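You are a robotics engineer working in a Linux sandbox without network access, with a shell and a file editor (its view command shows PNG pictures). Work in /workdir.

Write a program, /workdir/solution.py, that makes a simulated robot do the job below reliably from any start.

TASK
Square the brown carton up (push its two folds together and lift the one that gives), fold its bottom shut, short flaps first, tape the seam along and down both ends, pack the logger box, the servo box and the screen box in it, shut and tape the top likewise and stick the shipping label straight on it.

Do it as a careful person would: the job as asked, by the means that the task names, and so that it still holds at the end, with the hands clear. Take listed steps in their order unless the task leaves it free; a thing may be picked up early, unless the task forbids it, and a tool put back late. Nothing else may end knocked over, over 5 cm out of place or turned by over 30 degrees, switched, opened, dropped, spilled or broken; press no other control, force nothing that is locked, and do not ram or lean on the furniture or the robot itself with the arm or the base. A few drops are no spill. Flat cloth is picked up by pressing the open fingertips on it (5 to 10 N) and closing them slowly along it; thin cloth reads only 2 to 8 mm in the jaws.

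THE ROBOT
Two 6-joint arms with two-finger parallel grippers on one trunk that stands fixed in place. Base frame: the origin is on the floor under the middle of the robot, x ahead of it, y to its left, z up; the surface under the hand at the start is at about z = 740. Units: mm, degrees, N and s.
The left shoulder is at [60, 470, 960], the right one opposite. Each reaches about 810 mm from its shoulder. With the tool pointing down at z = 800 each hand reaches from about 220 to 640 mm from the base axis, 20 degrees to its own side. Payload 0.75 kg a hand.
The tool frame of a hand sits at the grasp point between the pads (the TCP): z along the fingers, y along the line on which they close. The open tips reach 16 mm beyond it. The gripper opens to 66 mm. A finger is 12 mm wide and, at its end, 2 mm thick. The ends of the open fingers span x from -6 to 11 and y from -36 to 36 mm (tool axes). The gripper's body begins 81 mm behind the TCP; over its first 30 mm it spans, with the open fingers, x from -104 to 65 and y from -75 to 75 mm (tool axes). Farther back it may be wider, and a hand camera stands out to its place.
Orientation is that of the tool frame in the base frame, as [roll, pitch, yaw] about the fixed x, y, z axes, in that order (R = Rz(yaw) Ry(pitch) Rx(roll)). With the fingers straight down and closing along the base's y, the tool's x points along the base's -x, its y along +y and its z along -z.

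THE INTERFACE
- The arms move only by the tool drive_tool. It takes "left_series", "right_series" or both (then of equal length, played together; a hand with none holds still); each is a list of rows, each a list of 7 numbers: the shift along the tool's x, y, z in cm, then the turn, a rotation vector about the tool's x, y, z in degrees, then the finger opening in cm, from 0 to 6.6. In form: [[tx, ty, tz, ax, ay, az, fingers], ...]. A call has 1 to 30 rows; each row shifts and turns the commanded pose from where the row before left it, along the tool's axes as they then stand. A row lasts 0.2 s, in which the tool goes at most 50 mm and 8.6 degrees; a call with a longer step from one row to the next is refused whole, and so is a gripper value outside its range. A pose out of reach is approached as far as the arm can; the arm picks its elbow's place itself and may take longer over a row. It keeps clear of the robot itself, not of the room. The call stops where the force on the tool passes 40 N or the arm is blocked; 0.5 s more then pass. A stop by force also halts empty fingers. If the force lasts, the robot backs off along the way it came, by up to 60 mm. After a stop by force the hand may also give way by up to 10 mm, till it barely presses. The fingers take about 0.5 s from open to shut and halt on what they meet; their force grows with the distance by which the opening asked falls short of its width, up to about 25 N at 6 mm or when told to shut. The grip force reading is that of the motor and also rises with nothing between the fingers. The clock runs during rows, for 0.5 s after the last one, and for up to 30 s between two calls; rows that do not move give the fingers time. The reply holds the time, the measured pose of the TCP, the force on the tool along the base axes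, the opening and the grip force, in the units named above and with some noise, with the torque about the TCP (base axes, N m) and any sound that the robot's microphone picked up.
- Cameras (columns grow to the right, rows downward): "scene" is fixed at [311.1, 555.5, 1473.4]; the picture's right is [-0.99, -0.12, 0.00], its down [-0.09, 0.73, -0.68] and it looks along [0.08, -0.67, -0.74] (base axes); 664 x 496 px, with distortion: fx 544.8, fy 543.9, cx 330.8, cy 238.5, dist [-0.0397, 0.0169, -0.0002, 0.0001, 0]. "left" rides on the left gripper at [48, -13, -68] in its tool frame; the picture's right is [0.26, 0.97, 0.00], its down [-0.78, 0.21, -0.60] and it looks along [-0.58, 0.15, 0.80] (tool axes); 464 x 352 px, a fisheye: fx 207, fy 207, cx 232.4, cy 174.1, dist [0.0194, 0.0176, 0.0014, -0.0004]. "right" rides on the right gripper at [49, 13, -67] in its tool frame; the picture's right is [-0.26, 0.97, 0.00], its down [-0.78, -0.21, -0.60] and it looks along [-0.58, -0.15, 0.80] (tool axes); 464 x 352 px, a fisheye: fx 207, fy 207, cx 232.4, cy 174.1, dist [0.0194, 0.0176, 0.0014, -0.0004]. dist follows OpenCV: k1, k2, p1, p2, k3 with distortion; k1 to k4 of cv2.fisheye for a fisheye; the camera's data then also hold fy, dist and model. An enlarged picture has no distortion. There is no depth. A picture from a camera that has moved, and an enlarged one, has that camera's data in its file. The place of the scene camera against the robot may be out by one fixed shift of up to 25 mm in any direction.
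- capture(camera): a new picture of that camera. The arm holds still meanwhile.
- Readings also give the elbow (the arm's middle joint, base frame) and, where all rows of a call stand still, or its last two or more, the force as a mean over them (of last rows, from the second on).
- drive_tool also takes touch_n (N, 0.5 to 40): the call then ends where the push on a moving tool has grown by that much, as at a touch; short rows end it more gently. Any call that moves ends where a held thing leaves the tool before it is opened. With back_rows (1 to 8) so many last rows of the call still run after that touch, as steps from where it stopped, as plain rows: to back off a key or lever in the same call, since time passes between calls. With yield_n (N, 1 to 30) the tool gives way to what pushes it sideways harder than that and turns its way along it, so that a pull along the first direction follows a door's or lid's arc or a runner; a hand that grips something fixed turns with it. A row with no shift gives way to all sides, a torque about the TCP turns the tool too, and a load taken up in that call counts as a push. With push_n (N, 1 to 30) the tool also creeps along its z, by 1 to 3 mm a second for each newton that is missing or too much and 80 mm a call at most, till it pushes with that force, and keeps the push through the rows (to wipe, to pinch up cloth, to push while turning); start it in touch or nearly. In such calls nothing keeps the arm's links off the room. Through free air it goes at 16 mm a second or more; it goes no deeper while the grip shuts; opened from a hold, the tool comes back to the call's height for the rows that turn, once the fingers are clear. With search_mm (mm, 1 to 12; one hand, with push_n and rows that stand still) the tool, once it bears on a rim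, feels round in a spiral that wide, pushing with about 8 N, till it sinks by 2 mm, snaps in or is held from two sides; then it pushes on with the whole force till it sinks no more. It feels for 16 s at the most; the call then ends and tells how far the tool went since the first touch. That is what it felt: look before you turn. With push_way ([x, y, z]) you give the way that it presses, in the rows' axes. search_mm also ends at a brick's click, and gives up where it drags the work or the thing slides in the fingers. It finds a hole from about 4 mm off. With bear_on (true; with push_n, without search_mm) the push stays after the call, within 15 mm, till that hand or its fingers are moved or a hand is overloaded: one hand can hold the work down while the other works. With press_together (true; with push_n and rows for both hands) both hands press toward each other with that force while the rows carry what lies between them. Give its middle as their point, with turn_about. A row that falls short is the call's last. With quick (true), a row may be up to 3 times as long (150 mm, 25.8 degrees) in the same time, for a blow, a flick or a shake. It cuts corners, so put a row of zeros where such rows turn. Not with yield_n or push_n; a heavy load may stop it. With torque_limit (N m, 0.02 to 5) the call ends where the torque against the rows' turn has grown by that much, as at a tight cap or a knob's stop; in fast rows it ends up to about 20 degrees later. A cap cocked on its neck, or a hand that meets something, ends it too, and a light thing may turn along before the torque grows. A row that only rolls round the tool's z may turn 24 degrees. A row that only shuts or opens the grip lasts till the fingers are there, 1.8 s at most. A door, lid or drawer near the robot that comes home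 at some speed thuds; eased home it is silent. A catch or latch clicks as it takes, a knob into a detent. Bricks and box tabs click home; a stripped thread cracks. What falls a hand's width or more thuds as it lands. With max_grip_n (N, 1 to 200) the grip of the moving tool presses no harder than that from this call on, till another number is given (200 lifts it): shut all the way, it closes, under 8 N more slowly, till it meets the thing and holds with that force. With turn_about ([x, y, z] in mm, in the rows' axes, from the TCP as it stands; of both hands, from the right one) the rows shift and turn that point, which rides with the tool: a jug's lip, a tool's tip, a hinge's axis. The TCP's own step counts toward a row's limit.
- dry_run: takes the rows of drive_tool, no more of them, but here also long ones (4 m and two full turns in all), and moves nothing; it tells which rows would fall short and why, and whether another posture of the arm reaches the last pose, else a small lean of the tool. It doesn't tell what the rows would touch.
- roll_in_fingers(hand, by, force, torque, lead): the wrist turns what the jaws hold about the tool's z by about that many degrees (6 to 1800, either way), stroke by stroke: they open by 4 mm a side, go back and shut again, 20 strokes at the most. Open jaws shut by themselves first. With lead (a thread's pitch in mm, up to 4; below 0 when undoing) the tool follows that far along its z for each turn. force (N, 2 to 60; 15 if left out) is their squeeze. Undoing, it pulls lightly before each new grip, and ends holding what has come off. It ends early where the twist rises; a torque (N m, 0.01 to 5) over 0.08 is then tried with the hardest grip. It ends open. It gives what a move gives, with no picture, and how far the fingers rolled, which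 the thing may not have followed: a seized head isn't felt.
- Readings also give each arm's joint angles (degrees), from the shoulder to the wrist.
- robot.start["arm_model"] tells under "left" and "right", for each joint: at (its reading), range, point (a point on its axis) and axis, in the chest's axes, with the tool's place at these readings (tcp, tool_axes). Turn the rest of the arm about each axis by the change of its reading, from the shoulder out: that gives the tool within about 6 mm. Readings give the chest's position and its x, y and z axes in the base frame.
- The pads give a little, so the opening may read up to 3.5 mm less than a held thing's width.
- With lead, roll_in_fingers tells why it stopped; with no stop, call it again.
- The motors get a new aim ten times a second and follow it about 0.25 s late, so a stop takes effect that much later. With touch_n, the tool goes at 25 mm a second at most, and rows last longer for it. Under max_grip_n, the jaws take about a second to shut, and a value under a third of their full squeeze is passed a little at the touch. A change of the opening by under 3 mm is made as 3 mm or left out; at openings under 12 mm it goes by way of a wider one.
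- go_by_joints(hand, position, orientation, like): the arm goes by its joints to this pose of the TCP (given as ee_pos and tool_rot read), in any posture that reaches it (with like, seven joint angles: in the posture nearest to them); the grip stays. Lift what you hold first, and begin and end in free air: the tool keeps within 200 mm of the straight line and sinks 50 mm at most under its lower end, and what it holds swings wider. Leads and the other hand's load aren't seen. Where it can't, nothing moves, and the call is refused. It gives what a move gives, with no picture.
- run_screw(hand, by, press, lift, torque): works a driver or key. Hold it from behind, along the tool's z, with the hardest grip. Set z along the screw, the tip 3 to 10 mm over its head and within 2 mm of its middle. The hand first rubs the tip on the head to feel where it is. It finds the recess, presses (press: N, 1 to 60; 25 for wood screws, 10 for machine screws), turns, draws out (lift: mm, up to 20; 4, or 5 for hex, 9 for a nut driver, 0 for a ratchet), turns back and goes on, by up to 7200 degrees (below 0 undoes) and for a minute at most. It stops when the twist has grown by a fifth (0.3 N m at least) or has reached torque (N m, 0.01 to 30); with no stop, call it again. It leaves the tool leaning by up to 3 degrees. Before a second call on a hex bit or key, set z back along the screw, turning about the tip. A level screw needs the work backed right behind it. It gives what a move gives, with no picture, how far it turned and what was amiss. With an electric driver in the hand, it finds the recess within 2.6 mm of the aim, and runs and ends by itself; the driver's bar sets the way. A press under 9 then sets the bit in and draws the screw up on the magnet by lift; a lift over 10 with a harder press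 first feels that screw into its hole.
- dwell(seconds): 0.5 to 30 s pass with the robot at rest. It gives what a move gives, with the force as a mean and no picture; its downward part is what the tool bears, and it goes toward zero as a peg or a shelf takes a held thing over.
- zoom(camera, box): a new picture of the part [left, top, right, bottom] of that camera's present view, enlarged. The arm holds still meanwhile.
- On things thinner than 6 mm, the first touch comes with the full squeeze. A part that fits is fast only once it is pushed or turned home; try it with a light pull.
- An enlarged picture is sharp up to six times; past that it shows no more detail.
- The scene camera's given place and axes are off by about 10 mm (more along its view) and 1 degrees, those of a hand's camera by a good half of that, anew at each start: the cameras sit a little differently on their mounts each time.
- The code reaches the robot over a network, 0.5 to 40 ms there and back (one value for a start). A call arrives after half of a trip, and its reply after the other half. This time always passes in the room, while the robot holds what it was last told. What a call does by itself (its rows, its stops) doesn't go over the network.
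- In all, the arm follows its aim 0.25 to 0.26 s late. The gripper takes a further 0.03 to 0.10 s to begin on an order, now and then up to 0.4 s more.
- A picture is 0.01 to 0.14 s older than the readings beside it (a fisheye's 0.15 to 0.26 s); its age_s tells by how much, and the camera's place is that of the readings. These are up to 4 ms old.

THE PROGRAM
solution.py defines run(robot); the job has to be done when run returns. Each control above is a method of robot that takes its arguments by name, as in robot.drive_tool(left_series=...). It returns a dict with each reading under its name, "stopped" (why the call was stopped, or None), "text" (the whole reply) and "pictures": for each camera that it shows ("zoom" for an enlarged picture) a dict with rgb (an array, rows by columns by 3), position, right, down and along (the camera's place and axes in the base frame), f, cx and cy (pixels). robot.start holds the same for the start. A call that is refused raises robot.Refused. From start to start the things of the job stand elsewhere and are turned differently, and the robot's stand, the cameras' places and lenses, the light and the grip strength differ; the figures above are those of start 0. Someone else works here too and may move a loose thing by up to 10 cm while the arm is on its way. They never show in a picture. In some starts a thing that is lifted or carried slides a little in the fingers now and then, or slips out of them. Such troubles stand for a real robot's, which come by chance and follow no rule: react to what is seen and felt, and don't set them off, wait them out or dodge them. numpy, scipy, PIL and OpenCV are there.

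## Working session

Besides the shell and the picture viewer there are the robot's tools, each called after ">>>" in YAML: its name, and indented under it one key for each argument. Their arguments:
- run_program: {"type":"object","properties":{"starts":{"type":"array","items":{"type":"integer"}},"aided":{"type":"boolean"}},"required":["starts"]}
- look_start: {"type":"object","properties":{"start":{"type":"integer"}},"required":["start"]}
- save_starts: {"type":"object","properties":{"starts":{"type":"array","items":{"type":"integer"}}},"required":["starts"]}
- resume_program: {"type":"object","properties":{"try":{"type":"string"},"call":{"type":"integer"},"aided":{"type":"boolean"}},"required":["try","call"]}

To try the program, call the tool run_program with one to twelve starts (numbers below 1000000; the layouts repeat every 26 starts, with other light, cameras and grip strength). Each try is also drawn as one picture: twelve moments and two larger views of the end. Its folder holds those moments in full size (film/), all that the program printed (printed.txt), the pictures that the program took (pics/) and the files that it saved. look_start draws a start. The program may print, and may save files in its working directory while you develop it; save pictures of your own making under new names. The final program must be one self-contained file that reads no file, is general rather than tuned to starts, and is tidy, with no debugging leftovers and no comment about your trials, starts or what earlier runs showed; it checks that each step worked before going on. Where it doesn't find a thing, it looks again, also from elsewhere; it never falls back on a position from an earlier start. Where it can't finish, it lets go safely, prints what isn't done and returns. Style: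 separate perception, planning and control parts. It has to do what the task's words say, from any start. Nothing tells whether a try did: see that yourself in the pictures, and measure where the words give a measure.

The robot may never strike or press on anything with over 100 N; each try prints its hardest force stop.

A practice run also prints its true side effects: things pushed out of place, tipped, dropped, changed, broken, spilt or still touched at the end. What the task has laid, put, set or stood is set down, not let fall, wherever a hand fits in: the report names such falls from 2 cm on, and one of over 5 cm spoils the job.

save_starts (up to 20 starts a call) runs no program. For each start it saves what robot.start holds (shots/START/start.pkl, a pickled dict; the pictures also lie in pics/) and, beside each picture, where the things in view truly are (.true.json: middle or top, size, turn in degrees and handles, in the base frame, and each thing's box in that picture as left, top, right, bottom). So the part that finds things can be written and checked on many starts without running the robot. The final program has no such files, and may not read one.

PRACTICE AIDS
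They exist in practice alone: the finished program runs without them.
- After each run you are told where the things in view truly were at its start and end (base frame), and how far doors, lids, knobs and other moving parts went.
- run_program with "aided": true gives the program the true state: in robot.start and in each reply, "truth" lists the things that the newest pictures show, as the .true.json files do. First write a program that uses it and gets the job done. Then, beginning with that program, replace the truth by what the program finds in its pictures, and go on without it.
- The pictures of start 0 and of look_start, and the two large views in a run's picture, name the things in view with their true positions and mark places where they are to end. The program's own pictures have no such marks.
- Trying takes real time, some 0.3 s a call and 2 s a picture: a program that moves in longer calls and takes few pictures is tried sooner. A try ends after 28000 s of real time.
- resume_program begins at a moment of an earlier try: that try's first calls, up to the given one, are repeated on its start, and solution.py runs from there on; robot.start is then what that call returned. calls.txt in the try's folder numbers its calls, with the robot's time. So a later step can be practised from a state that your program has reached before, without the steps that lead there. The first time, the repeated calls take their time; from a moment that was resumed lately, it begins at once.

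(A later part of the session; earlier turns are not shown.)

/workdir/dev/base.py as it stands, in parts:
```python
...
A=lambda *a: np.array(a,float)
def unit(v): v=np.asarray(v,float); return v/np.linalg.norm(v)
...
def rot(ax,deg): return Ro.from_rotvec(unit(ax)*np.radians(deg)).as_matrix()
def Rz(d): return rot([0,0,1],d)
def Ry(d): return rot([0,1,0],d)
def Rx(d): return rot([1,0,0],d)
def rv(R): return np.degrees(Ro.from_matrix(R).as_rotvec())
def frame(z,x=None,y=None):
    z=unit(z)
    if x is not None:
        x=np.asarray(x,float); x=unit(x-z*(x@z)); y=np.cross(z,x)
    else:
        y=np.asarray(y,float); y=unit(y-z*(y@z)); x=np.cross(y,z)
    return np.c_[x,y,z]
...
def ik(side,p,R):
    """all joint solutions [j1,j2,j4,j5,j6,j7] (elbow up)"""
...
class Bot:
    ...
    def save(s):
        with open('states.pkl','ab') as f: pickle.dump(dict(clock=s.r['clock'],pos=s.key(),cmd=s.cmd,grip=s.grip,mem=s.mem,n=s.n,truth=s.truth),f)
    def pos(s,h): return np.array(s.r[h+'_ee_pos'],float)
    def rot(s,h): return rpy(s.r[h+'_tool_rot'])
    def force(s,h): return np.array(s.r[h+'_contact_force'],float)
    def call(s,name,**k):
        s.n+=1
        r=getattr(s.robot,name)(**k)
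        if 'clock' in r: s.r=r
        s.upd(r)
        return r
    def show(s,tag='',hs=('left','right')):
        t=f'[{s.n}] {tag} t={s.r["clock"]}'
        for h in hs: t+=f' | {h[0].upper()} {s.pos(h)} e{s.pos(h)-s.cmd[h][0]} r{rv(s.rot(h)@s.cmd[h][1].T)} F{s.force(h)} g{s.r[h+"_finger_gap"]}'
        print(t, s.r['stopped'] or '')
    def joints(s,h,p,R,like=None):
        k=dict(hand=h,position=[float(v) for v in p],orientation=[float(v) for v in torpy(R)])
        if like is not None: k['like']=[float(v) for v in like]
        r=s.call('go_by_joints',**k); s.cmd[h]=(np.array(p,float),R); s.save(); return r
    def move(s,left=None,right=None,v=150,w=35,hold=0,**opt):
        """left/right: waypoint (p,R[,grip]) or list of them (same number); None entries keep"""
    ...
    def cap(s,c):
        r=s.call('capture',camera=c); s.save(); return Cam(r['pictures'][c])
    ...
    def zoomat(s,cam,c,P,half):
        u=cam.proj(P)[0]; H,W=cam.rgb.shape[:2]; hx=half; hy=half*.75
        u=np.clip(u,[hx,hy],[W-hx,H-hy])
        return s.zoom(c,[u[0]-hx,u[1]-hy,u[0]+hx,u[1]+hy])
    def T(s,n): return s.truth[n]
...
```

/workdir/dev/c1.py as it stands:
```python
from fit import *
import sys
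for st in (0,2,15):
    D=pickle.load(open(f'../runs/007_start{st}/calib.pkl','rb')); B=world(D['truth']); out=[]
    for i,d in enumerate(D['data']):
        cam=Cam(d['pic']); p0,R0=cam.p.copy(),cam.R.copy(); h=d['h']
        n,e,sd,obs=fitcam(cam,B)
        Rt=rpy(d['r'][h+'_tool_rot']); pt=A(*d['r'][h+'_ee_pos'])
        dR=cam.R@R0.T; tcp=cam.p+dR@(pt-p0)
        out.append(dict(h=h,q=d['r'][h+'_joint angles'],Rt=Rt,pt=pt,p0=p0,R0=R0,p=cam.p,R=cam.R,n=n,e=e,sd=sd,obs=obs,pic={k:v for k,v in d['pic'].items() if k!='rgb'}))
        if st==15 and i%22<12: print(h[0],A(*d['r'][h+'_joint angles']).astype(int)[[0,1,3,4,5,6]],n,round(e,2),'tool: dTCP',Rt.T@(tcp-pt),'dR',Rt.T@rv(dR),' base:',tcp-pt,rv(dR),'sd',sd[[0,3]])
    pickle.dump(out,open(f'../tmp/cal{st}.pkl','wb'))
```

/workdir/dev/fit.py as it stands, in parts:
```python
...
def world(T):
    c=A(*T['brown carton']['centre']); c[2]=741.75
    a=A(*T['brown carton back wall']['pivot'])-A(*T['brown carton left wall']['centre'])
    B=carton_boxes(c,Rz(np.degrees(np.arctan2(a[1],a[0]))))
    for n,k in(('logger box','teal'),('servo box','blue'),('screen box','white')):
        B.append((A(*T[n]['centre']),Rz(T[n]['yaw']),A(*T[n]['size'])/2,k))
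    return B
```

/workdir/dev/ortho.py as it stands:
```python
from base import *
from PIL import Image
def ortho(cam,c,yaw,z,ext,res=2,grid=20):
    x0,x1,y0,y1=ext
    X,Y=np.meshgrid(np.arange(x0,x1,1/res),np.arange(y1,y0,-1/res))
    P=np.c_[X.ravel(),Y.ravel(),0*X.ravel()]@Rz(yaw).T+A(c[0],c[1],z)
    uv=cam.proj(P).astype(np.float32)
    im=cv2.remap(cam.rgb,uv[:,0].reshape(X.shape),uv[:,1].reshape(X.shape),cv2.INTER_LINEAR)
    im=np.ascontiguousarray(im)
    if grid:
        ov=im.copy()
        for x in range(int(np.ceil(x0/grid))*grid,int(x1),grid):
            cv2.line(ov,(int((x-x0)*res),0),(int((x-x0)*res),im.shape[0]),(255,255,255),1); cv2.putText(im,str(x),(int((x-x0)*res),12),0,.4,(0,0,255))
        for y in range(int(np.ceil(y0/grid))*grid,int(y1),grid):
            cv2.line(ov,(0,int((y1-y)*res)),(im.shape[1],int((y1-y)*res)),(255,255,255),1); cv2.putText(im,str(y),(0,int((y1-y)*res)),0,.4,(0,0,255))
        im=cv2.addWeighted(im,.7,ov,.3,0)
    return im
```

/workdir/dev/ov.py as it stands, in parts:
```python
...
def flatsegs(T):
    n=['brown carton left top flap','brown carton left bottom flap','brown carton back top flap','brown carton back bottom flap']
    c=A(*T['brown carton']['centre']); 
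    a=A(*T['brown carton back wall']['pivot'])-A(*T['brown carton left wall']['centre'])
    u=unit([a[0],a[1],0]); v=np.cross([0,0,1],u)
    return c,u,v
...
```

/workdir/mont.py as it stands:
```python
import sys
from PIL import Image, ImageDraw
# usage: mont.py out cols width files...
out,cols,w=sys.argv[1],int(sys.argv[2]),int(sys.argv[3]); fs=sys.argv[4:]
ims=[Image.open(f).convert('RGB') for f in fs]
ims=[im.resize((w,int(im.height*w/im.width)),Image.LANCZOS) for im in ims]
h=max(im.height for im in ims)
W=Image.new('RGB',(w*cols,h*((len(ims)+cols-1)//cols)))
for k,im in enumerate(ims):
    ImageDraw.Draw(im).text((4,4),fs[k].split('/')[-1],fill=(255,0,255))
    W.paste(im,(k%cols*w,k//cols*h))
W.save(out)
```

View /workdir/tmp/m.png

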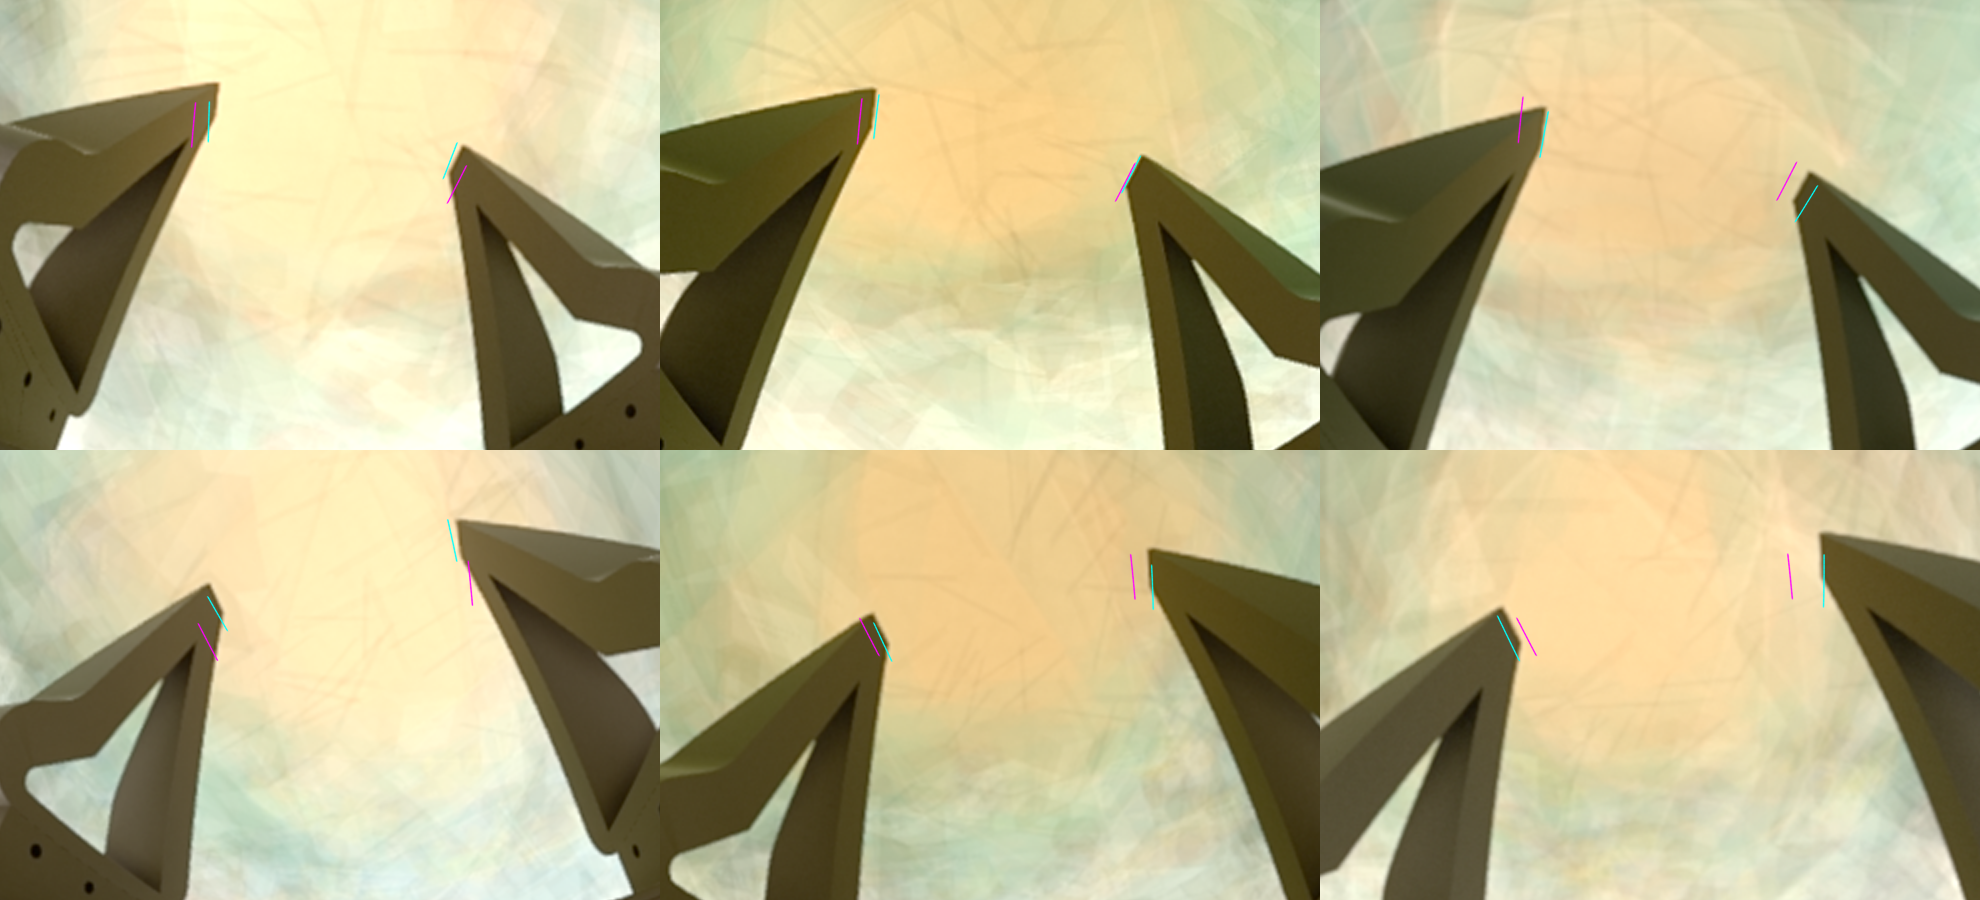

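```bash
cd /workdir
cat > dev/bot.py <<'E'
from base import *
def fk(h,q):
    s=1 if h=='left' else -1
    S=A(60,470*s,960); Ru=Rz(-s*q[0])@Ry(q[1]); E=S+Ru@A(60,0,300); Rf=Ru@Ry(q[2]-90); W=E+Rf[:,0]*300
    R5=Rf@Rx(-s*q[3])@Ry(q[4]); R6=R5@Rx(-s*q[5])
    return W+R5[:,0]*199.7, R6@np.array([[0,0,1],[0,1,0],[-1,0,0.]])
CAL={0:dict(left=A(-.34,-.56,.92,1.23,-.91,-4.4),right=A(-.1,-.19,.09,-.15,.94,4.3))}
class TBot(Bot):
    """works in the true frame"""
    def __init__(s,robot,st=0):
        super().__init__(robot); s.off=CAL[st]
        if 'goal' not in s.mem:
            s.mem['goal']={h:s.true(h) for h in s.cmd}; s.mem['bias']={h:np.zeros(6) for h in s.cmd}
        s.goal=s.mem['goal']; s.bias=s.mem['bias']
    def q(s,h): return A(*s.r[h+'_joint angles'])[[0,1,3,4,5,6]]
    def shift(s,h,q,p,R,sg):
        p0,R0=fk(h,q); p1,R1=fk(h,q+sg*s.off[h]); return p+p1-p0,R1@R0.T@R
    def true(s,h): return s.shift(h,s.q(h),s.pos(h),s.rot(h),1)
    def near(s,h,p,R,q0):
        Q=ik(h,p,R)
        if not Q: return q0
        return min(Q,key=lambda q:np.abs(q-q0)[3:].sum())
    def tocmd(s,h,p,R,q0=None):
        q=s.near(h,p,R,s.q(h) if q0 is None else q0); p,R=s.shift(h,q,p,R,-1); b=s.bias[h]
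        return p+b[:3],Ro.from_rotvec(np.radians(b[3:])).as_matrix()@R
    def err(s,h):
        p,R=s.true(h); return np.r_[p-s.goal[h][0],rv(R@s.goal[h][1].T)]
    def jump(s,h,p,R,k=0):
        Q=ik(h,p,R); assert Q,('unreachable',h,p)
        q=Q[k]; s.bias[h][:]=0; s.goal[h]=(A(*p),R)
        return s.joints(h,*s.tocmd(h,A(*p),R,q),like=[q[0],q[1],0,*q[2:]])
    def go(s,left=None,right=None,**k):
        W={}
        for h,x in(('left',left),('right',right)):
            if x is None: continue
            W[h]=[]
            for wp in (x if isinstance(x,list) else [x]):
                p=s.goal[h][0] if wp[0] is None else A(*wp[0]); R=s.goal[h][1] if wp[1] is None else wp[1]
                if not ik(h,p,R): print('UNREACH',h,p)
                s.goal[h]=(p,R); W[h].append((*s.tocmd(h,p,R),*wp[2:]))
        r=s.move(**W,**k)
        if r['stopped']:
            for h in W: s.goal[h]=s.true(h); s.bias[h][:]=0
            s.save()
        return r
    def trim(s,*hs,n=3,tol=1.5,mask=1):
        for _ in range(n):
            bad=[h for h in hs if np.linalg.norm((s.err(h)*mask)[:3])>tol or np.linalg.norm((s.err(h)*mask)[3:])>1]
            if not bad: break
            for h in bad: s.bias[h]-=np.clip(s.err(h)*mask,-12,12)*.9
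            s.go(**{h:(None,None) for h in bad})
    def show(s,tag='',hs=('left','right')):
        t=f'[{s.n}] {tag}'
        with np.printoptions(precision=0):
          for h in hs: t+=f' | {h[0].upper()} {s.true(h)[0]} e{s.err(h)} F{s.force(h)} g{s.r[h+"_finger_gap"]:.0f}'
        print(t.replace('. ',' ').replace('.]',']'), 'STOP' if s.r['stopped'] else '', [l for l in s.r['text'].split('\n') if 'sound' in l or 'heard' in l or 'microph' in l] or '')
    def carton(s):
        t=s.truth; c=t.get('brown carton',{}); g=lambda n:(f"{t['brown carton '+n]['now']:.0f}" if 'brown carton '+n in t else '?')
        print(f"     C {[int(x) for x in c.get('centre',[])]} y{c.get('yaw')} t{c.get('tilt')} ang {g('left wall')}/{g('right wall')} bot(f,r,b,l)",*[g(w+' bottom flap') for w in('front','right','back','left')],' top',*[g(w+' top flap') for w in('front','right','back','left')])
E
cat > solution.py <<'E'
import sys; sys.path.insert(0,'/workdir/dev')
from bot import *
def run(robot):
    b=TBot(robot)
    for h in('left','right'): print(fk(h,b.q(h))[0]-b.pos(h), rv(fk(h,b.q(h))[1]@b.rot(h).T), b.true(h)[0]-b.pos(h), b.rot(h).T@rv(b.true(h)[1]@b.rot(h).T))
    t=b.T('brown carton'); c=A(*t['centre'][:2],740); C=Rz(-94.4); u,v,Z=C.T
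    P=lambda a,z,w=0: c+u*a+v*w+Z*z
    zl=unit(u-Z); zr=unit(-u-Z)
    RL=frame(zl,x=-v); RR=frame(zr,x=-v)
    tip=lambda p,R:(p-R[:,2]*16,R)
    b.jump('left',*tip(P(-130,100),RL)); b.jump('right',*tip(P(280,100),RR))
    b.go(left=(*tip(P(-125,15),RL),0),right=(*tip(P(275,15),RR),0)); b.trim('left','right'); b.show('pre')
    b.go(left=tip(P(-120,0),RL),right=tip(P(270,0),RR),v=40); b.show('down')
    b.go(left=tip(P(-112,0),RL),right=tip(P(260,1),RR),v=40); b.show('at'); b.carton()
    sc=b.cap('scene')
    def arc(a): return P(110+145*np.cos(np.radians(a))+3*np.sin(np.radians(a)),145*np.sin(np.radians(a))-2*np.cos(np.radians(a)))
    for a in (4,10,20,35,50,65,80,90):
        b.go(right=tip(arc(a),RR),v=60); b.show(a); b.carton()
        if a in(10,50,90): b.cap('scene')
    b.go(right=tip(arc(90)+u*30,RR),v=30); b.carton()
    b.go(right=tip(arc(90)+u*100+Z*50,RR),v=60); b.carton()
    b.call('dwell',seconds=5); b.carton(); b.cap('scene'); b.carton()
E
```

```text
(no output)
```

>>> run_program:
  starts: [0]
  aided: true

```text
start 0: the program ran to its end; ended at 30 s after 24 calls; force stops 0; side effects: none; picture: runs/008_start0/film.png
truly, at the start (base frame, mm): brown carton middle [324.0, -44.0, 742.0], turned -94.0 degrees; logger box middle [542.0, 143.0, 760.0], turned -27.0 degrees; brown carton inside top [284.0, -41.0, 818.0], turned -94.0 degrees; servo box middle [605.0, -196.0, 757.0], turned 141.0 degrees; screen box middle [520.0, -31.0, 755.0], turned 75.0 degrees; shipping label middle [539.0, -321.0, 815.0], turned -87.0 degrees; brown carton back top flap middle [396.0, -200.0, 751.0], turned to 0.0 degrees (shut 90.0, open 0.0); brown carton back wall middle [312.0, -194.0, 751.0], turned to 178.0 degrees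 (shut 90.0, open 0.0); brown carton back bottom flap middle [229.0, -187.0, 751.0], turned to 0.0 degrees (shut 90.0, open 0.0); brown carton front top flap middle [407.0, -51.0, 742.0], turned to 0.0 degrees (shut 90.0, open 0.0); label feeder middle [565.0, -320.0, 777.0], turned -87.0 degrees; brown carton left top flap middle [406.0, -15.0, 748.0], turned to 0.0 degrees (shut 90.0, open 0.0); brown carton left wall middle [327.0, -9.0, 748.0], turned to 2.0 degrees (shut 90.0, open 0.0); brown carton front bottom flap middle [240.0, -38.0, 742.0], turned to 0.0 degrees (shut 90.0, open 0.0); brown carton left bottom flap middle [247.0, -3.0, 748.0], turned to 0.0 degrees (shut 90.0, open 0.0); red tape gun middle [458.0, -501.0, 769.0], turned 3.0 degrees
truly, at the end (base frame, mm): logger box middle [542.0, 143.0, 760.0], turned -27.0 degrees; brown carton inside top [302.0, -39.0, 818.0], turned -88.0 degrees; servo box middle [605.0, -196.0, 757.0], turned 141.0 degrees; screen box middle [520.0, -31.0, 755.0], turned 75.0 degrees; shipping label middle [539.0, -321.0, 815.0], turned -87.0 degrees; brown carton left wall middle [340.0, -2.0, 748.0], turned to 2.0 degrees (shut 90.0, open 0.0); brown carton left top flap middle [420.0, 1.0, 748.0], turned to 0.3 degrees (shut 90.0, open 0.0); brown carton left bottom flap middle [261.0, -5.0, 748.0], turned to 0.3 degrees (shut 90.0, open 0.0); brown carton front top flap middle [426.0, -34.0, 742.0], turned to 0.1 degrees (shut 90.0, open 0.0); brown carton front bottom flap middle [258.0, -40.0, 742.0], turned to 0.1 degrees (shut 90.0, open 0.0); brown carton back wall middle [347.0, -187.0, 751.0], turned to 178.0 degrees (shut 90.0, open 0.0); brown carton back bottom flap middle [264.0, -190.0, 751.0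], turned to 0.2 degrees (shut 90.0, open 0.0); brown carton back top flap middle [431.0, -184.0, 751.0], turned to 0.2 degrees (shut 90.0, open 0.0); label feeder middle [565.0, -320.0, 777.0], turned -87.0 degrees; red tape gun middle [458.0, -501.0, 769.0], turned 3.0 degrees; yellow cloth middle [577.0, 343.0, 763.0], its own corners [[670.0, 352.0, 741.0], [631.0, 289.0, 741.0], [522.0, 301.0, 741.0], [547.0, 438.0, 750.0]], 22% lying open
truly, parts that move: brown carton back top flap turns from 90 (shut) to 0 (open) degrees: 0 at the start, 0 to 0.2 on the way, 0.2 at the end; brown carton back wall turns from 90 (shut) to 0 (open) degrees: 178 at the start, 178 to 178 on the way, 178 at the end; brown carton back bottom flap turns from 90 (shut) to 0 (open) degrees: 0 at the start, 0 to 0.2 on the way, 0.2 at the end; brown carton front top flap turns from 90 (shut) to 0 (open) degrees: 0 at the start, 0 to 0.1 on the way, 0.1 at the end; brown carton left top flap turns from 90 (shut) to 0 (open) degrees: 0 at the start, 0 to 0.3 on the way, 0.3 at the end; brown carton left wall turns from 90 (shut) to 0 (open) degrees: 2 at the start, 2 to 2 on the way, 2 at the end; brown carton front bottom flap turns from 90 (shut) to 0 (open) degrees: 0 at the start, 0 to 0.1 on the way, 0.1 at the end; brown carton left bottom flap turns from 90 (shut) to 0 (open) degrees: 0 at the start, 0 to 0.3 on the way, 0.3 at the end
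R [ 303 -315  754] e[-1 -0  2 -0 -0 -0] F[-5 -3  4] g0  
     C [324, -44, 742] y-94.0 t0 ang 2/? bot(f,r,b,l) 0 ? 0 0  top 0 ? 0 0
[10] 4 | L [334  79 754] e[ 0 -0  2 -0 -0 -0] F[-8  9  8] g0 | R [ 304 -315  755] e[ 0 -5 -4 -0  1 -1] F[ -2  -6 -10] g0  
     C [324, -44, 742] y-94.0 t0 ang 2/? bot(f,r,b,l) 0 ? 0 0  top 0 ? 0 0
[11] 10 | L [335  79 754] e[ 1 -0  2 -0 -0 -0] F[-7  9  9] g0 | R [ 309 -315  771] e[ 5 -7 -4 -0 -0 -1] F[  5  -7 -11] g0  
     C [324, -44, 742] y-94.0 t0 ang 2/? bot(f,r,b,l) 0 ? 0 0  top 0 ? 0 0
[13] 20 | L [335  79 754] e[ 2  0  2 -0 -0 -0] F[-7 10  9] g0 | R [ 312 -312  795] e[  8 -10  -4  -1  -0  -2] F[  6 -10  -9] g0  
     C [324, -44, 742] y-94.0 t0 ang 2/? bot(f,r,b,l) 0 ? 0 0  top 0 ? 0 0
[14] 35 | L [335  80 754] e[ 2  1  2 -0 -0 -0] F[-7 10 11] g0 | R [ 316 -307  826] e[ 10 -21  -7  -1  -0  -3] F[ -3 -21  -5] g0  
     C [324, -44, 742] y-94.0 t0 ang 2/? bot(f,r,b,l) 0 ? 0 0  top 0 ? 0 0
[15] 50 | L [337  82 753] e[ 3  3  2 -0 -0 -0] F[-6 15 14] g0 | R [ 329 -298  855] e[ 22 -38  -7  -2  -1  -6] F[ -4 -35   2] g0  
     C [324, -44, 742] y-94.0 t0 ang 2/? bot(f,r,b,l) 0 ? 0 0  top 0 ? 0 0
STOP stopped in row 3 (right hand): the arm was blocked; the commanded pose is now the measured one
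[17] 65 | L [337  83 754] e[ 4  4  2 -0 -0 -0] F[-2  2  2] g0 | R [ 337 -296  862] e[0 0 0 0 0 0] F[2 0 4] g0 STOP 
     C [324, -44, 742] y-94.0 t0 ang 2/? bot(f,r,b,l) 0 ? 0 0  top 0 ? 0 0
STOP stopped in row 7 (right hand): the arm was blocked (hand on something outside); the commanded pose is now the measured one
[18] 80 | L [338  86 753] e[ 4  7  2 -0  0 -1] F[0 1 2] g0 | R [ 352 -290  873] e[0 0 0 0 0 0] F[1 0 1] g0 STOP 
     C [324, -44, 742] y-94.0 t0 ang 2/? bot(f,r,b,l) 0 ? 0 0  top 0 ? 0 0
STOP stopped in row 7 (right hand): the arm was blocked (hand on something outside); the commanded pose is now the measured one
[19] 90 | L [338  88 753] e[ 5  9  2 -0  0 -1] F[1 2 2] g0 | R [ 368 -284  881] e[0 0 0 0 0 0] F[-3 -0 -0] g0 STOP 
     C [324, -44, 742] y-94.0 t0 ang 2/? bot(f,r,b,l) 0 ? 0 0  top 0 ? 0 0
STOP stopped in row 12 (right hand): the arm was blocked (hand on something outside); the commanded pose is now the measured one
     C [324, -44, 742] y-94.0 t0 ang 2/? bot(f,r,b,l) -0 ? 0 0  top 0 ? 0 0
     C [324, -44, 742] y-94.0 t0 ang 2/? bot(f,r,b,l) 0 ? 0 0  top 0 ? 0 0
     C [324, -44, 742] y-94.0 t0 ang 2/? bot(f,r,b,l) 0 ? 0 0  top 0 ? 0 0
     C [324, -44, 742] y-94.0 t0 ang 2/? bot(f,r,b,l) 0 ? 0 0  top 0 ? 0 0
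```

View /workdir/runs/008_start0/film.png

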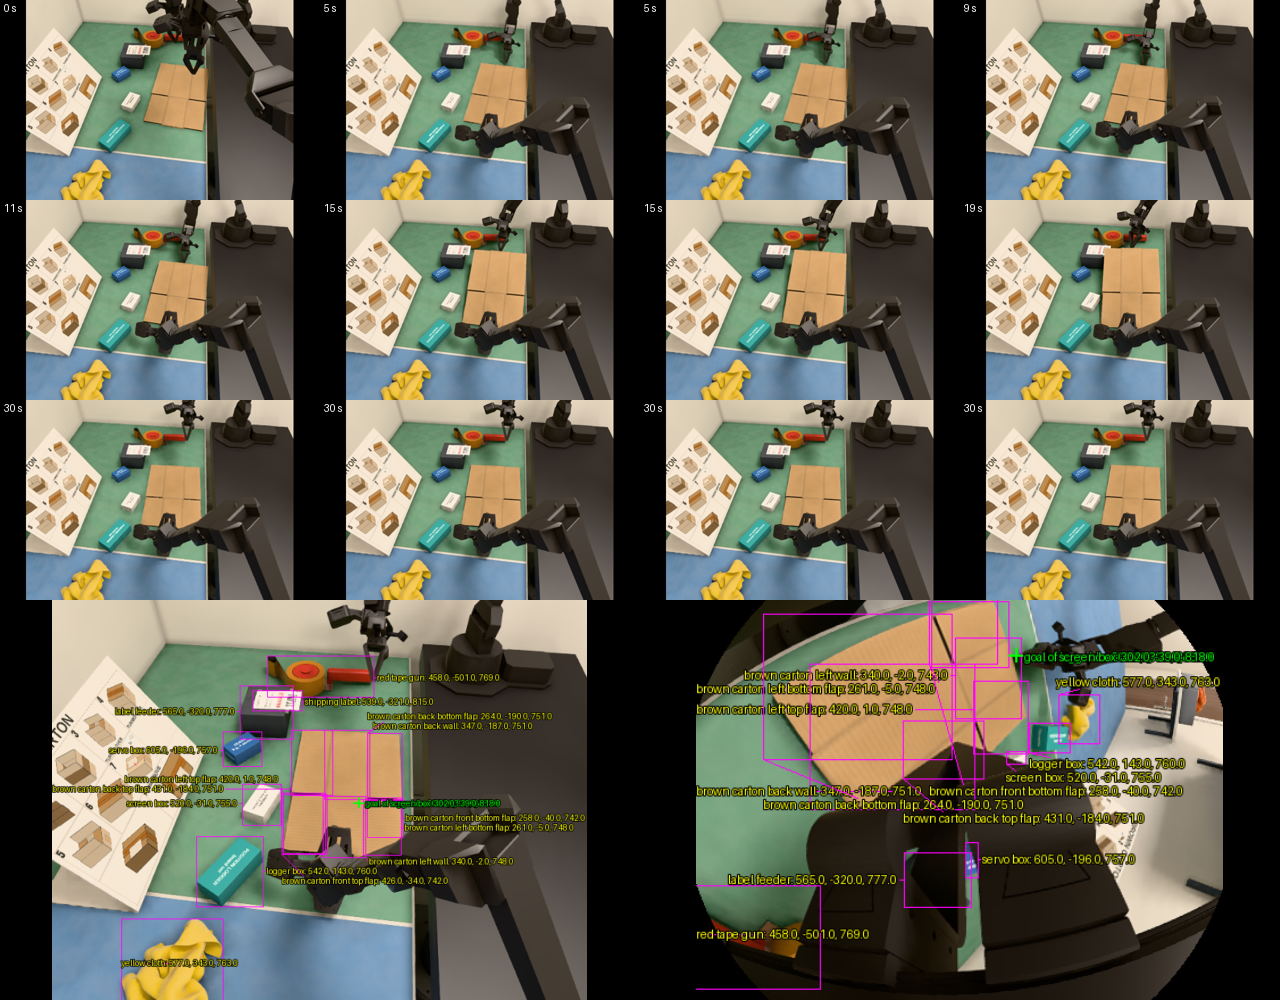

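```bash
cd /workdir; head -8 runs/008_start0/printed.txt; python3 -c "
from PIL import Image; print(Image.open('runs/008_start0/film/00_0s.png').size)"; ls runs/008_start0/film
```

```text
[-0.1 -0.6  0. ] [-0.1 -0.  -0.1] [-1.3 -0.6 -0. ] [1.1 0.8 4.3]
[0.4 0.2 0.2] [ 0.1  0.  -0. ] [-2.1 -3.3  0.9] [0.7 0.5 4.4]
[6] pre | L [334  91 765] e[-0 -1 -2 -0  0 -0] F[-1  1 -1] g0 | R [ 303 -329  765] e[ 1  0 -2 -0 -0 -0] F[ 0  0 -8] g0  
[7] down | L [333  86 753] e[-1 -1  2 -0 -0 -0] F[-6  5  5] g0 | R [ 302 -324  754] e[ 0  0  3 -0 -0 -0] F[-5 -1  6] g0  
[8] at | L [333  79 754] e[-0 -0  2 -0 -0 -0] F[-7  8  8] g0 | R [ 303 -315  754] e[-1 -0  2 -0 -0 -0] F[-5 -3  4] g0  
     C [324, -44, 742] y-94.0 t0 ang 2/? bot(f,r,b,l) 0 ? 0 0  top 0 ? 0 0
[10] 4 | L [334  79 754] e[ 0 -0  2 -0 -0 -0] F[-8  9  8] g0 | R [ 304 -315  755] e[ 0 -5 -4 -0  1 -1] F[ -2  -6 -10] g0  
     C [324, -44, 742] y-94.0 t0 ang 2/? bot(f,r,b,l) 0 ? 0 0  top 0 ? 0 0
(640, 400)
00_0s.png
01_5s.png
02_5s.png
03_9s.png
04_11s.png
05_15s.png
06_15s.png
07_19s.png
08_30s.png
09_30s.png
10_30s.png
11_30s.png
```

```bash
cd /workdir; python3 - <<'E'
import re
s=open('dev/bot.py').read()
s=s.replace("""t=s.truth; c=t.get('brown carton',{});""","""t=s.truth; c=t.get('brown carton',{}); bw=t.get('brown carton back wall',{}).get('centre',[]);""").replace("""t{c.get('tilt')} ang""","""t{c.get('tilt')} bw{[int(x) for x in bw]} ang""")
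open('dev/bot.py','w').write(s)
E
cat > solution.py <<'E'
import sys; sys.path.insert(0,'/workdir/dev')
from bot import *
def run(robot):
    b=TBot(robot)
    t=b.T('brown carton'); c=A(*t['centre'][:2],740); C=Rz(-94.4); u,v,Z=C.T
    P=lambda a,z,w=0: c+u*a+v*w+Z*z
    tip=lambda p,R:(p-R[:,2]*16,R)
    RL=frame(-Z,x=-u); RR=frame(-Z,x=u)
    b.jump('left',*tip(P(-130,100),RL)); b.jump('right',*tip(P(280,100),RR))
    b.go(left=(*tip(P(-130,15),RL),50),right=(*tip(P(280,15),RR),50)); b.trim('left','right'); b.show('pre')
    b.go(left=tip(P(-125,2),RL),right=tip(P(275,2),RR),v=40); b.show('down')
    for h,a in(('left',-110),('right',260)):
        cam=b.cap(h); b.zoomat(cam,h,P(a,5,30),40)
    sc=b.cap('scene'); b.zoomat(sc,'scene',P(-110,5),55); b.cap('scene')
    for d in (8,4,0,-4,-8,-12,-16,-20,-24,-28):
        b.go(left=tip(P(-110-d,2),RL),right=tip(P(260+d,2),RR),v=20); b.show(d); b.carton()
        if b.r['stopped']: break
    b.cap('scene'); b.carton()
E
```

```text
(no output)
```

>>> run_program:
  starts: [0]
  aided: true

```text
start 0: the program ran to its end; ended at 13 s after 20 calls; force stops 1, the hardest at 40 N; side effects: parcel back is still touched; parcel left is still touched; picture: runs/009_start0/film.png
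truly, at the start (base frame, mm): brown carton middle [324.0, -44.0, 742.0], turned -94.0 degrees; logger box middle [542.0, 143.0, 760.0], turned -27.0 degrees; brown carton inside top [284.0, -41.0, 818.0], turned -94.0 degrees; servo box middle [605.0, -196.0, 757.0], turned 141.0 degrees; screen box middle [520.0, -31.0, 755.0], turned 75.0 degrees; shipping label middle [539.0, -321.0, 815.0], turned -87.0 degrees; brown carton back top flap middle [396.0, -200.0, 751.0], turned to 0.0 degrees (shut 90.0, open 0.0); brown carton back wall middle [312.0, -194.0, 751.0], turned to 178.0 degrees (shut 90.0, open 0.0); brown carton back bottom flap middle [229.0, -187.0, 751.0], turned to 0.0 degrees (shut 90.0, open 0.0); brown carton front top flap middle [407.0, -51.0, 742.0], turned to 0.0 degrees (shut 90.0, open 0.0); label feeder middle [565.0, -320.0, 777.0], turned -87.0 degrees; brown carton left top flap middle [406.0, -15.0, 748.0], turned to 0.0 degrees (shut 90.0, open 0.0); brown carton left wall middle [327.0, -9.0, 748.0], turned to 2.0 degrees (shut 90.0, open 0.0); brown carton front bottom flap middle [240.0, -38.0, 742.0], turned to 0.0 degrees (shut 90.0, open 0.0); brown carton left bottom flap middle [247.0, -3.0, 748.0], turned to 0.0 degrees (shut 90.0, open 0.0); red tape gun middle [458.0, -501.0, 769.0], turned 3.0 degrees
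truly, at the end (base frame, mm): brown carton middle [324.0, -52.0, 742.0], turned -95.0 degrees; logger box middle [542.0, 143.0, 760.0], turned -27.0 degrees; servo box middle [605.0, -196.0, 757.0], turned 141.0 degrees; screen box middle [520.0, -31.0, 755.0], turned 75.0 degrees; shipping label middle [539.0, -321.0, 815.0], turned -87.0 degrees; brown carton left wall middle [327.0, -17.0, 748.0], turned to 2.0 degrees (shut 90.0, open 0.0); brown carton right wall middle [309.0, -237.0, 744.0], turned to 2.0 degrees (shut 90.0, open 0.0); brown carton left top flap middle [407.0, -24.0, 748.0], turned to 0.0 degrees (shut 90.0, open 0.0); brown carton right bottom flap middle [230.0, -230.0, 744.0], turned to -0.0 degrees (shut 90.0, open 0.0); brown carton left bottom flap middle [247.0, -11.0, 748.0], turned to 0.0 degrees (shut 90.0, open 0.0); brown carton back wall middle [312.0, -202.0, 751.0], turned to 178.0 degrees (shut 90.0, open 0.0); brown carton front top flap middle [408.0, -59.0, 742.0], turned to 0.0 degrees (shut 90.0, open 0.0); brown carton back bottom flap middle [229.0, -195.0, 751.0], turned to 0.0 degrees (shut 90.0, open 0.0); brown carton front bottom flap middle [241.0, -46.0, 742.0], turned to 0.0 degrees (shut 90.0, open 0.0); brown carton back top flap middle [396.0, -208.0, 751.0], turned to 0.0 degrees (shut 90.0, open 0.0); red tape gun middle [458.0, -501.0, 769.0], turned 3.0 degrees
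truly, parts that move: brown carton back top flap turns from 90 (shut) to 0 (open) degrees: 0 at the start, 0 to 0 on the way, 0 at the end; brown carton back wall turns from 90 (shut) to 0 (open) degrees: 178 at the start, 178 to 178 on the way, 178 at the end; brown carton back bottom flap turns from 90 (shut) to 0 (open) degrees: 0 at the start, 0 to 0 on the way, 0 at the end; brown carton front top flap turns from 90 (shut) to 0 (open) degrees: 0 at the start, 0 to 0 on the way, 0 at the end; brown carton left top flap turns from 90 (shut) to 0 (open) degrees: 0 at the start, 0 to 0 on the way, 0 at the end; brown carton left wall turns from 90 (shut) to 0 (open) degrees: 2 at the start, 2 to 2 on the way, 2 at the end; brown carton front bottom flap turns from 90 (shut) to 0 (open) degrees: 0 at the start, 0 to 0 on the way, 0 at the end; brown carton left bottom flap turns from 90 (shut) to 0 (open) degrees: 0 at the start, 0 to 0 on the way, 0 at the end
[6] pre | L [335  85 770] e[ 1 -1 -1 -0 -0 -0] F[-5  7  0] g50 | R [ 301 -323  770] e[-1 -0 -1 -0  0  0] F[2 1 5] g50  
[7] down | L [336  81 762] e[ 2 -0  4 -0 -0  0] F[-6  9  3] g50 | R [ 298 -322  757] e[-4 -4 -1 -1  0 -0] F[-7 -5 10] g50  
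[15] 8 | L [338  73 761] e[ 5 -1  3 -1 -1  0] F[-7 12  2] g50 | R [ 299 -321  757] e[ -4 -10  -1  -1   1  -2] F[-12 -13  17] g49  
     C [324, -44, 742] y-94.0 t0 bw[312, -194, 751] ang 2/2 bot(f,r,b,l) 0 ? 0 0  top 0 -0 0 0
[16] 4 | L [336  69 761] e[ 3 -1  3 -1 -0  0] F[-7 11  3] g50 | R [ 299 -321  757] e[ -4 -13  -1  -1   1  -2] F[-14 -15  21] g49  
     C [324, -44, 742] y-94.0 t0 bw[312, -194, 751] ang 2/2 bot(f,r,b,l) 0 ? 0 0  top 0 -0 0 0
[17] 0 | L [338  66 760] e[ 5  0  2 -0 -0  0] F[-7 12  2] g50 | R [ 300 -320  757] e[ -4 -17  -1  -1   1  -3] F[-14 -20  24] g49  
     C [324, -46, 742] y-95.0 t0 bw[312, -195, 751] ang 2/2 bot(f,r,b,l) 0 ? 0 0  top 0 -0 0 0
[18] -4 | L [338  62 760] e[ 6 -0  2 -0 -0  0] F[-7 13  3] g50 | R [ 300 -320  758] e[ -5 -20  -0  -1   2  -4] F[-15 -21  26] g48  
     C [324, -51, 742] y-95.0 t0 bw[312, -200, 751] ang 2/2 bot(f,r,b,l) 0 ? 0 0  top 0 -0 0 0
STOP stopped in row 2 (right hand): the force on the tool passed its limit at 40 N (the readings are from after the stop); the commanded pose is now the measured one
[19] -8 | L [338  60 760] e[0 0 0 0 0 0] F[ 1 -2 -0] g50 | R [ 299 -320  758] e[0 0 0 0 0 0] F[-1 -1  6] g49 STOP 
     C [324, -52, 742] y-95.0 t0 bw[312, -202, 751] ang 2/2 bot(f,r,b,l) 0 ? 0 0  top 0 -0 0 0
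     C [324, -52, 742] y-95.0 t0 bw[312, -202, 751] ang 2/2 bot(f,r,b,l) 0 ? 0 0  top 0 -0 0 0
```

```bash
cd /workdir; python3 mont.py tmp/m.png 3 600 runs/009_start0/pics/*zoom*.png
```

```text
(no output)
```

View /workdir/tmp/m.png

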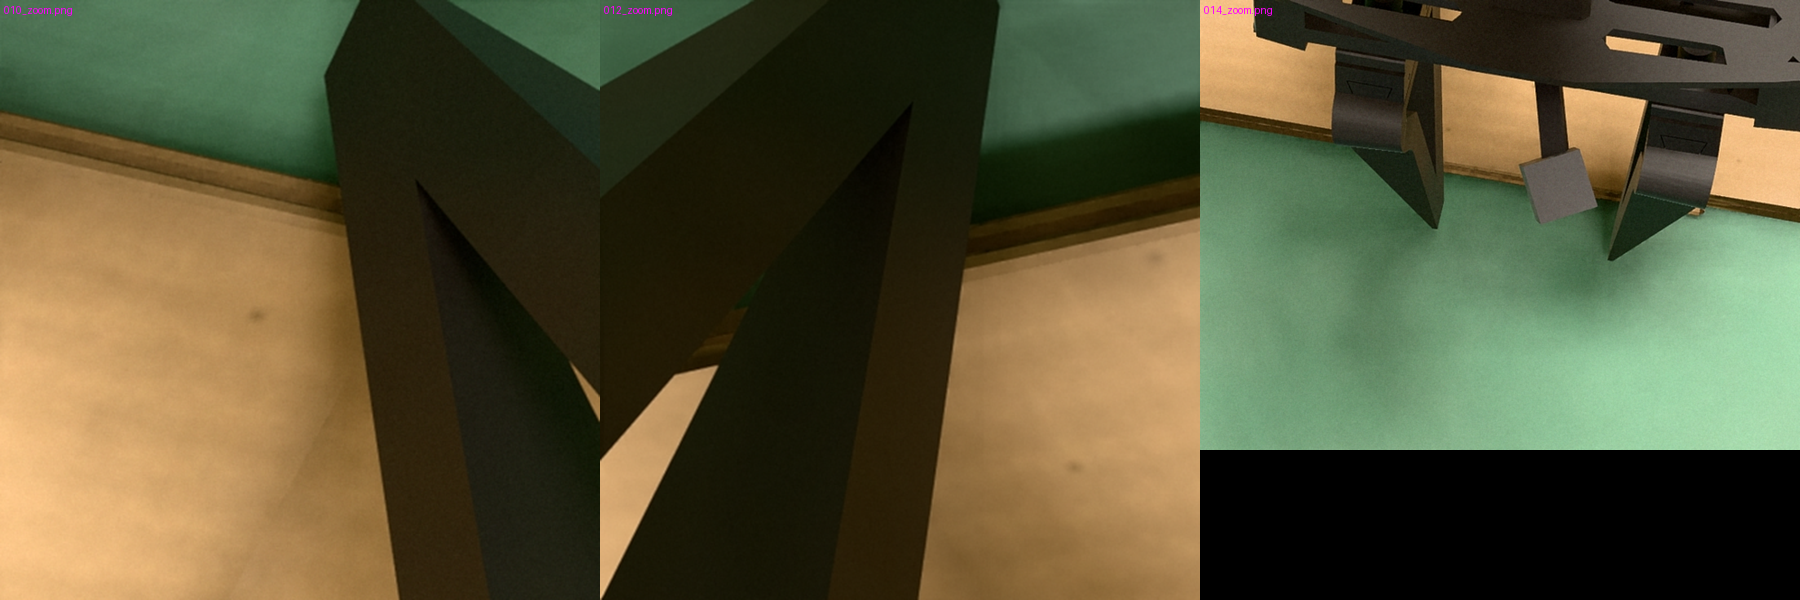

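```bash
cd /workdir; cat > solution.py <<'E'
import sys; sys.path.insert(0,'/workdir/dev')
from bot import *
def run(robot):
    b=TBot(robot); Z=A(0,0,1)
    tip=lambda p,R:(p-R[:,2]*16,R)
    def now(): return b.T('brown carton left wall')['now']
    for tl,tr in ((40,10),(20,20),(10,10),(40,45)):
        b.cap('scene')
        bw=b.T('brown carton back wall'); a=A(*bw['pivot'])-A(*b.T('brown carton left wall')['centre']); u=unit(a*A(1,1,0)); v=np.cross(Z,u); c=A(*bw['centre'][:2],740)-150*u
        P=lambda a,z,w=0: c+u*a+v*w+Z*z
        RL=frame(u*np.sin(np.radians(tl))-Z*np.cos(np.radians(tl)),x=-v); RR=frame(-u*np.sin(np.radians(tr))-Z*np.cos(np.radians(tr)),x=-v)
        if b.n<3: b.jump('left',*tip(P(-130,100),RL)); b.jump('right',*tip(P(280,100),RR))
        b.go(left=(*tip(P(-122,12),RL),0),right=(*tip(P(275,16),RR),0)); b.trim('left','right')
        b.go(left=tip(P(-116,4),RL),right=tip(P(268,6),RR),v=40); b.trim('left','right',mask=A(0,0,1,0,0,0),tol=1)
        b.go(left=tip(P(-115,-3),RL),v=40)
        out=[]
        for d in range(4,-60,-5):
            b.bias['right'][2]-=.6*b.err('right')[2]
            b.go(right=tip(P(260+d,6),RR),v=30); f=b.force('right')
            out.append(f"{f@u:.0f},{f[2]:.0f},{b.err('right')[2]:.0f}:{now()}")
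            if b.r['stopped'] or np.linalg.norm(f)>33 or now()>5: break
        for k in range(8):
            b.go(right=(b.goal['right'][0]+Z*2,None),v=30); f=b.force('right')
            out.append(f"^{f@u:.0f},{f[2]:.0f},{b.T('brown carton back wall')['pivot'][2]:.0f}:{now()}")
        print(tl,tr,*out)
        if now()>5: break
        b.go(right=tip(P(262,6),RR),v=30); b.go(right=tip(P(280,16),RR),left=tip(P(-122,12),RL),v=30)
E
```

```text
(no output)
```

>>> run_program:
  starts: [0]
  aided: true

```text
start 0: the program ran to its end; ended at 87 s after 110 calls; force stops 2, the hardest at 40 N; side effects: parcel is still touched; picture: runs/010_start0/film.png
truly, at the start (base frame, mm): brown carton middle [324.0, -44.0, 742.0], turned -94.0 degrees; logger box middle [542.0, 143.0, 760.0], turned -27.0 degrees; brown carton inside top [284.0, -41.0, 818.0], turned -94.0 degrees; servo box middle [605.0, -196.0, 757.0], turned 141.0 degrees; screen box middle [520.0, -31.0, 755.0], turned 75.0 degrees; shipping label middle [539.0, -321.0, 815.0], turned -87.0 degrees; brown carton back top flap middle [396.0, -200.0, 751.0], turned to 0.0 degrees (shut 90.0, open 0.0); brown carton back wall middle [312.0, -194.0, 751.0], turned to 178.0 degrees (shut 90.0, open 0.0); brown carton back bottom flap middle [229.0, -187.0, 751.0], turned to 0.0 degrees (shut 90.0, open 0.0); brown carton front top flap middle [407.0, -51.0, 742.0], turned to 0.0 degrees (shut 90.0, open 0.0); label feeder middle [565.0, -320.0, 777.0], turned -87.0 degrees; brown carton left top flap middle [406.0, -15.0, 748.0], turned to 0.0 degrees (shut 90.0, open 0.0); brown carton left wall middle [327.0, -9.0, 748.0], turned to 2.0 degrees (shut 90.0, open 0.0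); brown carton front bottom flap middle [240.0, -38.0, 742.0], turned to 0.0 degrees (shut 90.0, open 0.0); brown carton left bottom flap middle [247.0, -3.0, 748.0], turned to 0.0 degrees (shut 90.0, open 0.0); red tape gun middle [458.0, -501.0, 769.0], turned 3.0 degrees
truly, at the end (base frame, mm): logger box middle [542.0, 143.0, 760.0], turned -27.0 degrees; brown carton inside top [298.0, -3.0, 823.0], turned -96.0 degrees; servo box middle [605.0, -196.0, 757.0], turned 141.0 degrees; screen box middle [520.0, -31.0, 755.0], turned 75.0 degrees; shipping label middle [539.0, -321.0, 815.0], turned -87.0 degrees; brown carton left wall middle [341.0, 30.0, 754.0], turned to 2.0 degrees (shut 90.0, open 0.0); brown carton left bottom flap middle [262.0, 39.0, 754.0], turned to 0.0 degrees (shut 90.0, open 0.0); brown carton left top flap middle [421.0, 21.0, 754.0], turned to 0.1 degrees (shut 90.0, open 0.0); brown carton right wall middle [316.0, -189.0, 742.0], turned to 2.0 degrees (shut 90.0, open 0.0); brown carton front bottom flap middle [254.0, 4.0, 746.0], turned to 0.0 degrees (shut 90.0, open 0.0); brown carton front top flap middle [421.0, -14.0, 746.0], turned to 0.1 degrees (shut 90.0, open 0.0); brown carton right bottom flap middle [237.0, -180.0, 742.0], turned to 0.0 degrees (shut 90.0, open 0.0); brown carton back wall middle [320.0, -154.0, 750.0], turned to 178.0 degrees (shut 90.0, open 0.0); brown carton back top flap middle [404.0, -164.0, 750.0], turned to 0.1 degrees (shut 90.0, open 0.0); brown carton back bottom flap middle [237.0, -145.0, 750.0], turned to 0.1 degrees (shut 90.0, open 0.0); red tape gun middle [458.0, -501.0, 769.0], turned 3.0 degrees
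truly, parts that move: brown carton back top flap turns from 90 (shut) to 0 (open) degrees: 0 at the start, 0 to 0.1 on the way, 0.1 at the end; brown carton back wall turns from 90 (shut) to 0 (open) degrees: 178 at the start, 178 to 178 on the way, 178 at the end; brown carton back bottom flap turns from 90 (shut) to 0 (open) degrees: 0 at the start, 0 to 0.1 on the way, 0.1 at the end; brown carton front top flap turns from 90 (shut) to 0 (open) degrees: 0 at the start, 0 to 0.1 on the way, 0.1 at the end; brown carton left top flap turns from 90 (shut) to 0 (open) degrees: 0 at the start, 0 to 0.1 on the way, 0.1 at the end; brown carton left wall turns from 90 (shut) to 0 (open) degrees: 2 at the start, 2 to 2 on the way, 2 at the end; brown carton front bottom flap turns from 90 (shut) to 0 (open) degrees: 0 at the start, 0 to 0 on the way, 0 at the end; brown carton left bottom flap turns from 90 (shut) to 0 (open) degrees: 0 at the start, 0 to 0 on the way, 0 at the end
40 10 4,6,-1:2.0 6,3,0:2.0 8,3,0:2.0 10,5,-1:2.0 15,6,-1:2.0 20,7,-1:2.0 25,12,-1:2.0 31,16,-1:2.0 ^29,7,747:2.0 ^26,0,747:2.0 ^23,-3,747:2.0 ^22,-8,747:2.0 ^19,-13,748:2.0 ^20,-9,750:2.0 ^20,-12,752:2.0 ^19,-11,754:2.0
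STOP stopped in row 1 (right hand): the force on the tool passed its limit at 40 N (the readings are from after the stop); the commanded pose is now the measured one
20 20 1,-3,-1:2.0 2,-4,-1:2.0 2,-3,1:2.0 7,2,1:2.0 12,6,1:2.0 19,12,0:2.0 26,14,-1:2.0 1,0,0:2.0 ^-0,-6,748:2.0 ^-0,-8,748:2.0 ^-1,-8,748:2.0 ^-0,-8,748:2.0 ^0,-8,748:2.0 ^-0,-8,748:2.0 ^-2,-7,748:2.0 ^-3,-9,748:2.0
10 10 4,4,-1:2.0 5,3,-0:2.0 10,8,0:2.0 15,12,-0:2.0 21,14,-0:2.0 25,16,-1:2.0 28,18,-1:2.0 ^26,13,748:2.0 ^25,5,748:2.0 ^22,-1,748:2.0 ^19,-5,748:2.0 ^18,-9,748:2.0 ^18,-12,749:2.0 ^17,-11,751:2.0 ^16,-12,753:2.0
STOP stopped in row 1 (left hand): the force on the tool passed its limit at 40 N (the readings are from after the stop); the commanded pose is now the measured one
40 45 1,-8,-2:2.0 1,-8,-1:2.0 3,-8,-1:2.0 5,-8,-1:2.0 8,-8,-1:2.0 13,-9,-2:2.0 15,-9,-2:2.0 17,-8,-2:2.0 18,-8,-2:2.0 20,-10,-2:2.0 0,-2,0:2.0 ^-1,-8,749:2.0 ^-1,-10,749:2.0 ^-1,-11,751:2.0 ^-2,-11,753:2.0 ^-2,-12,755:2.0 ^-2,-11,757:2.0 ^-1,-11,759:2.0 ^-2,-11,761:2.0
```

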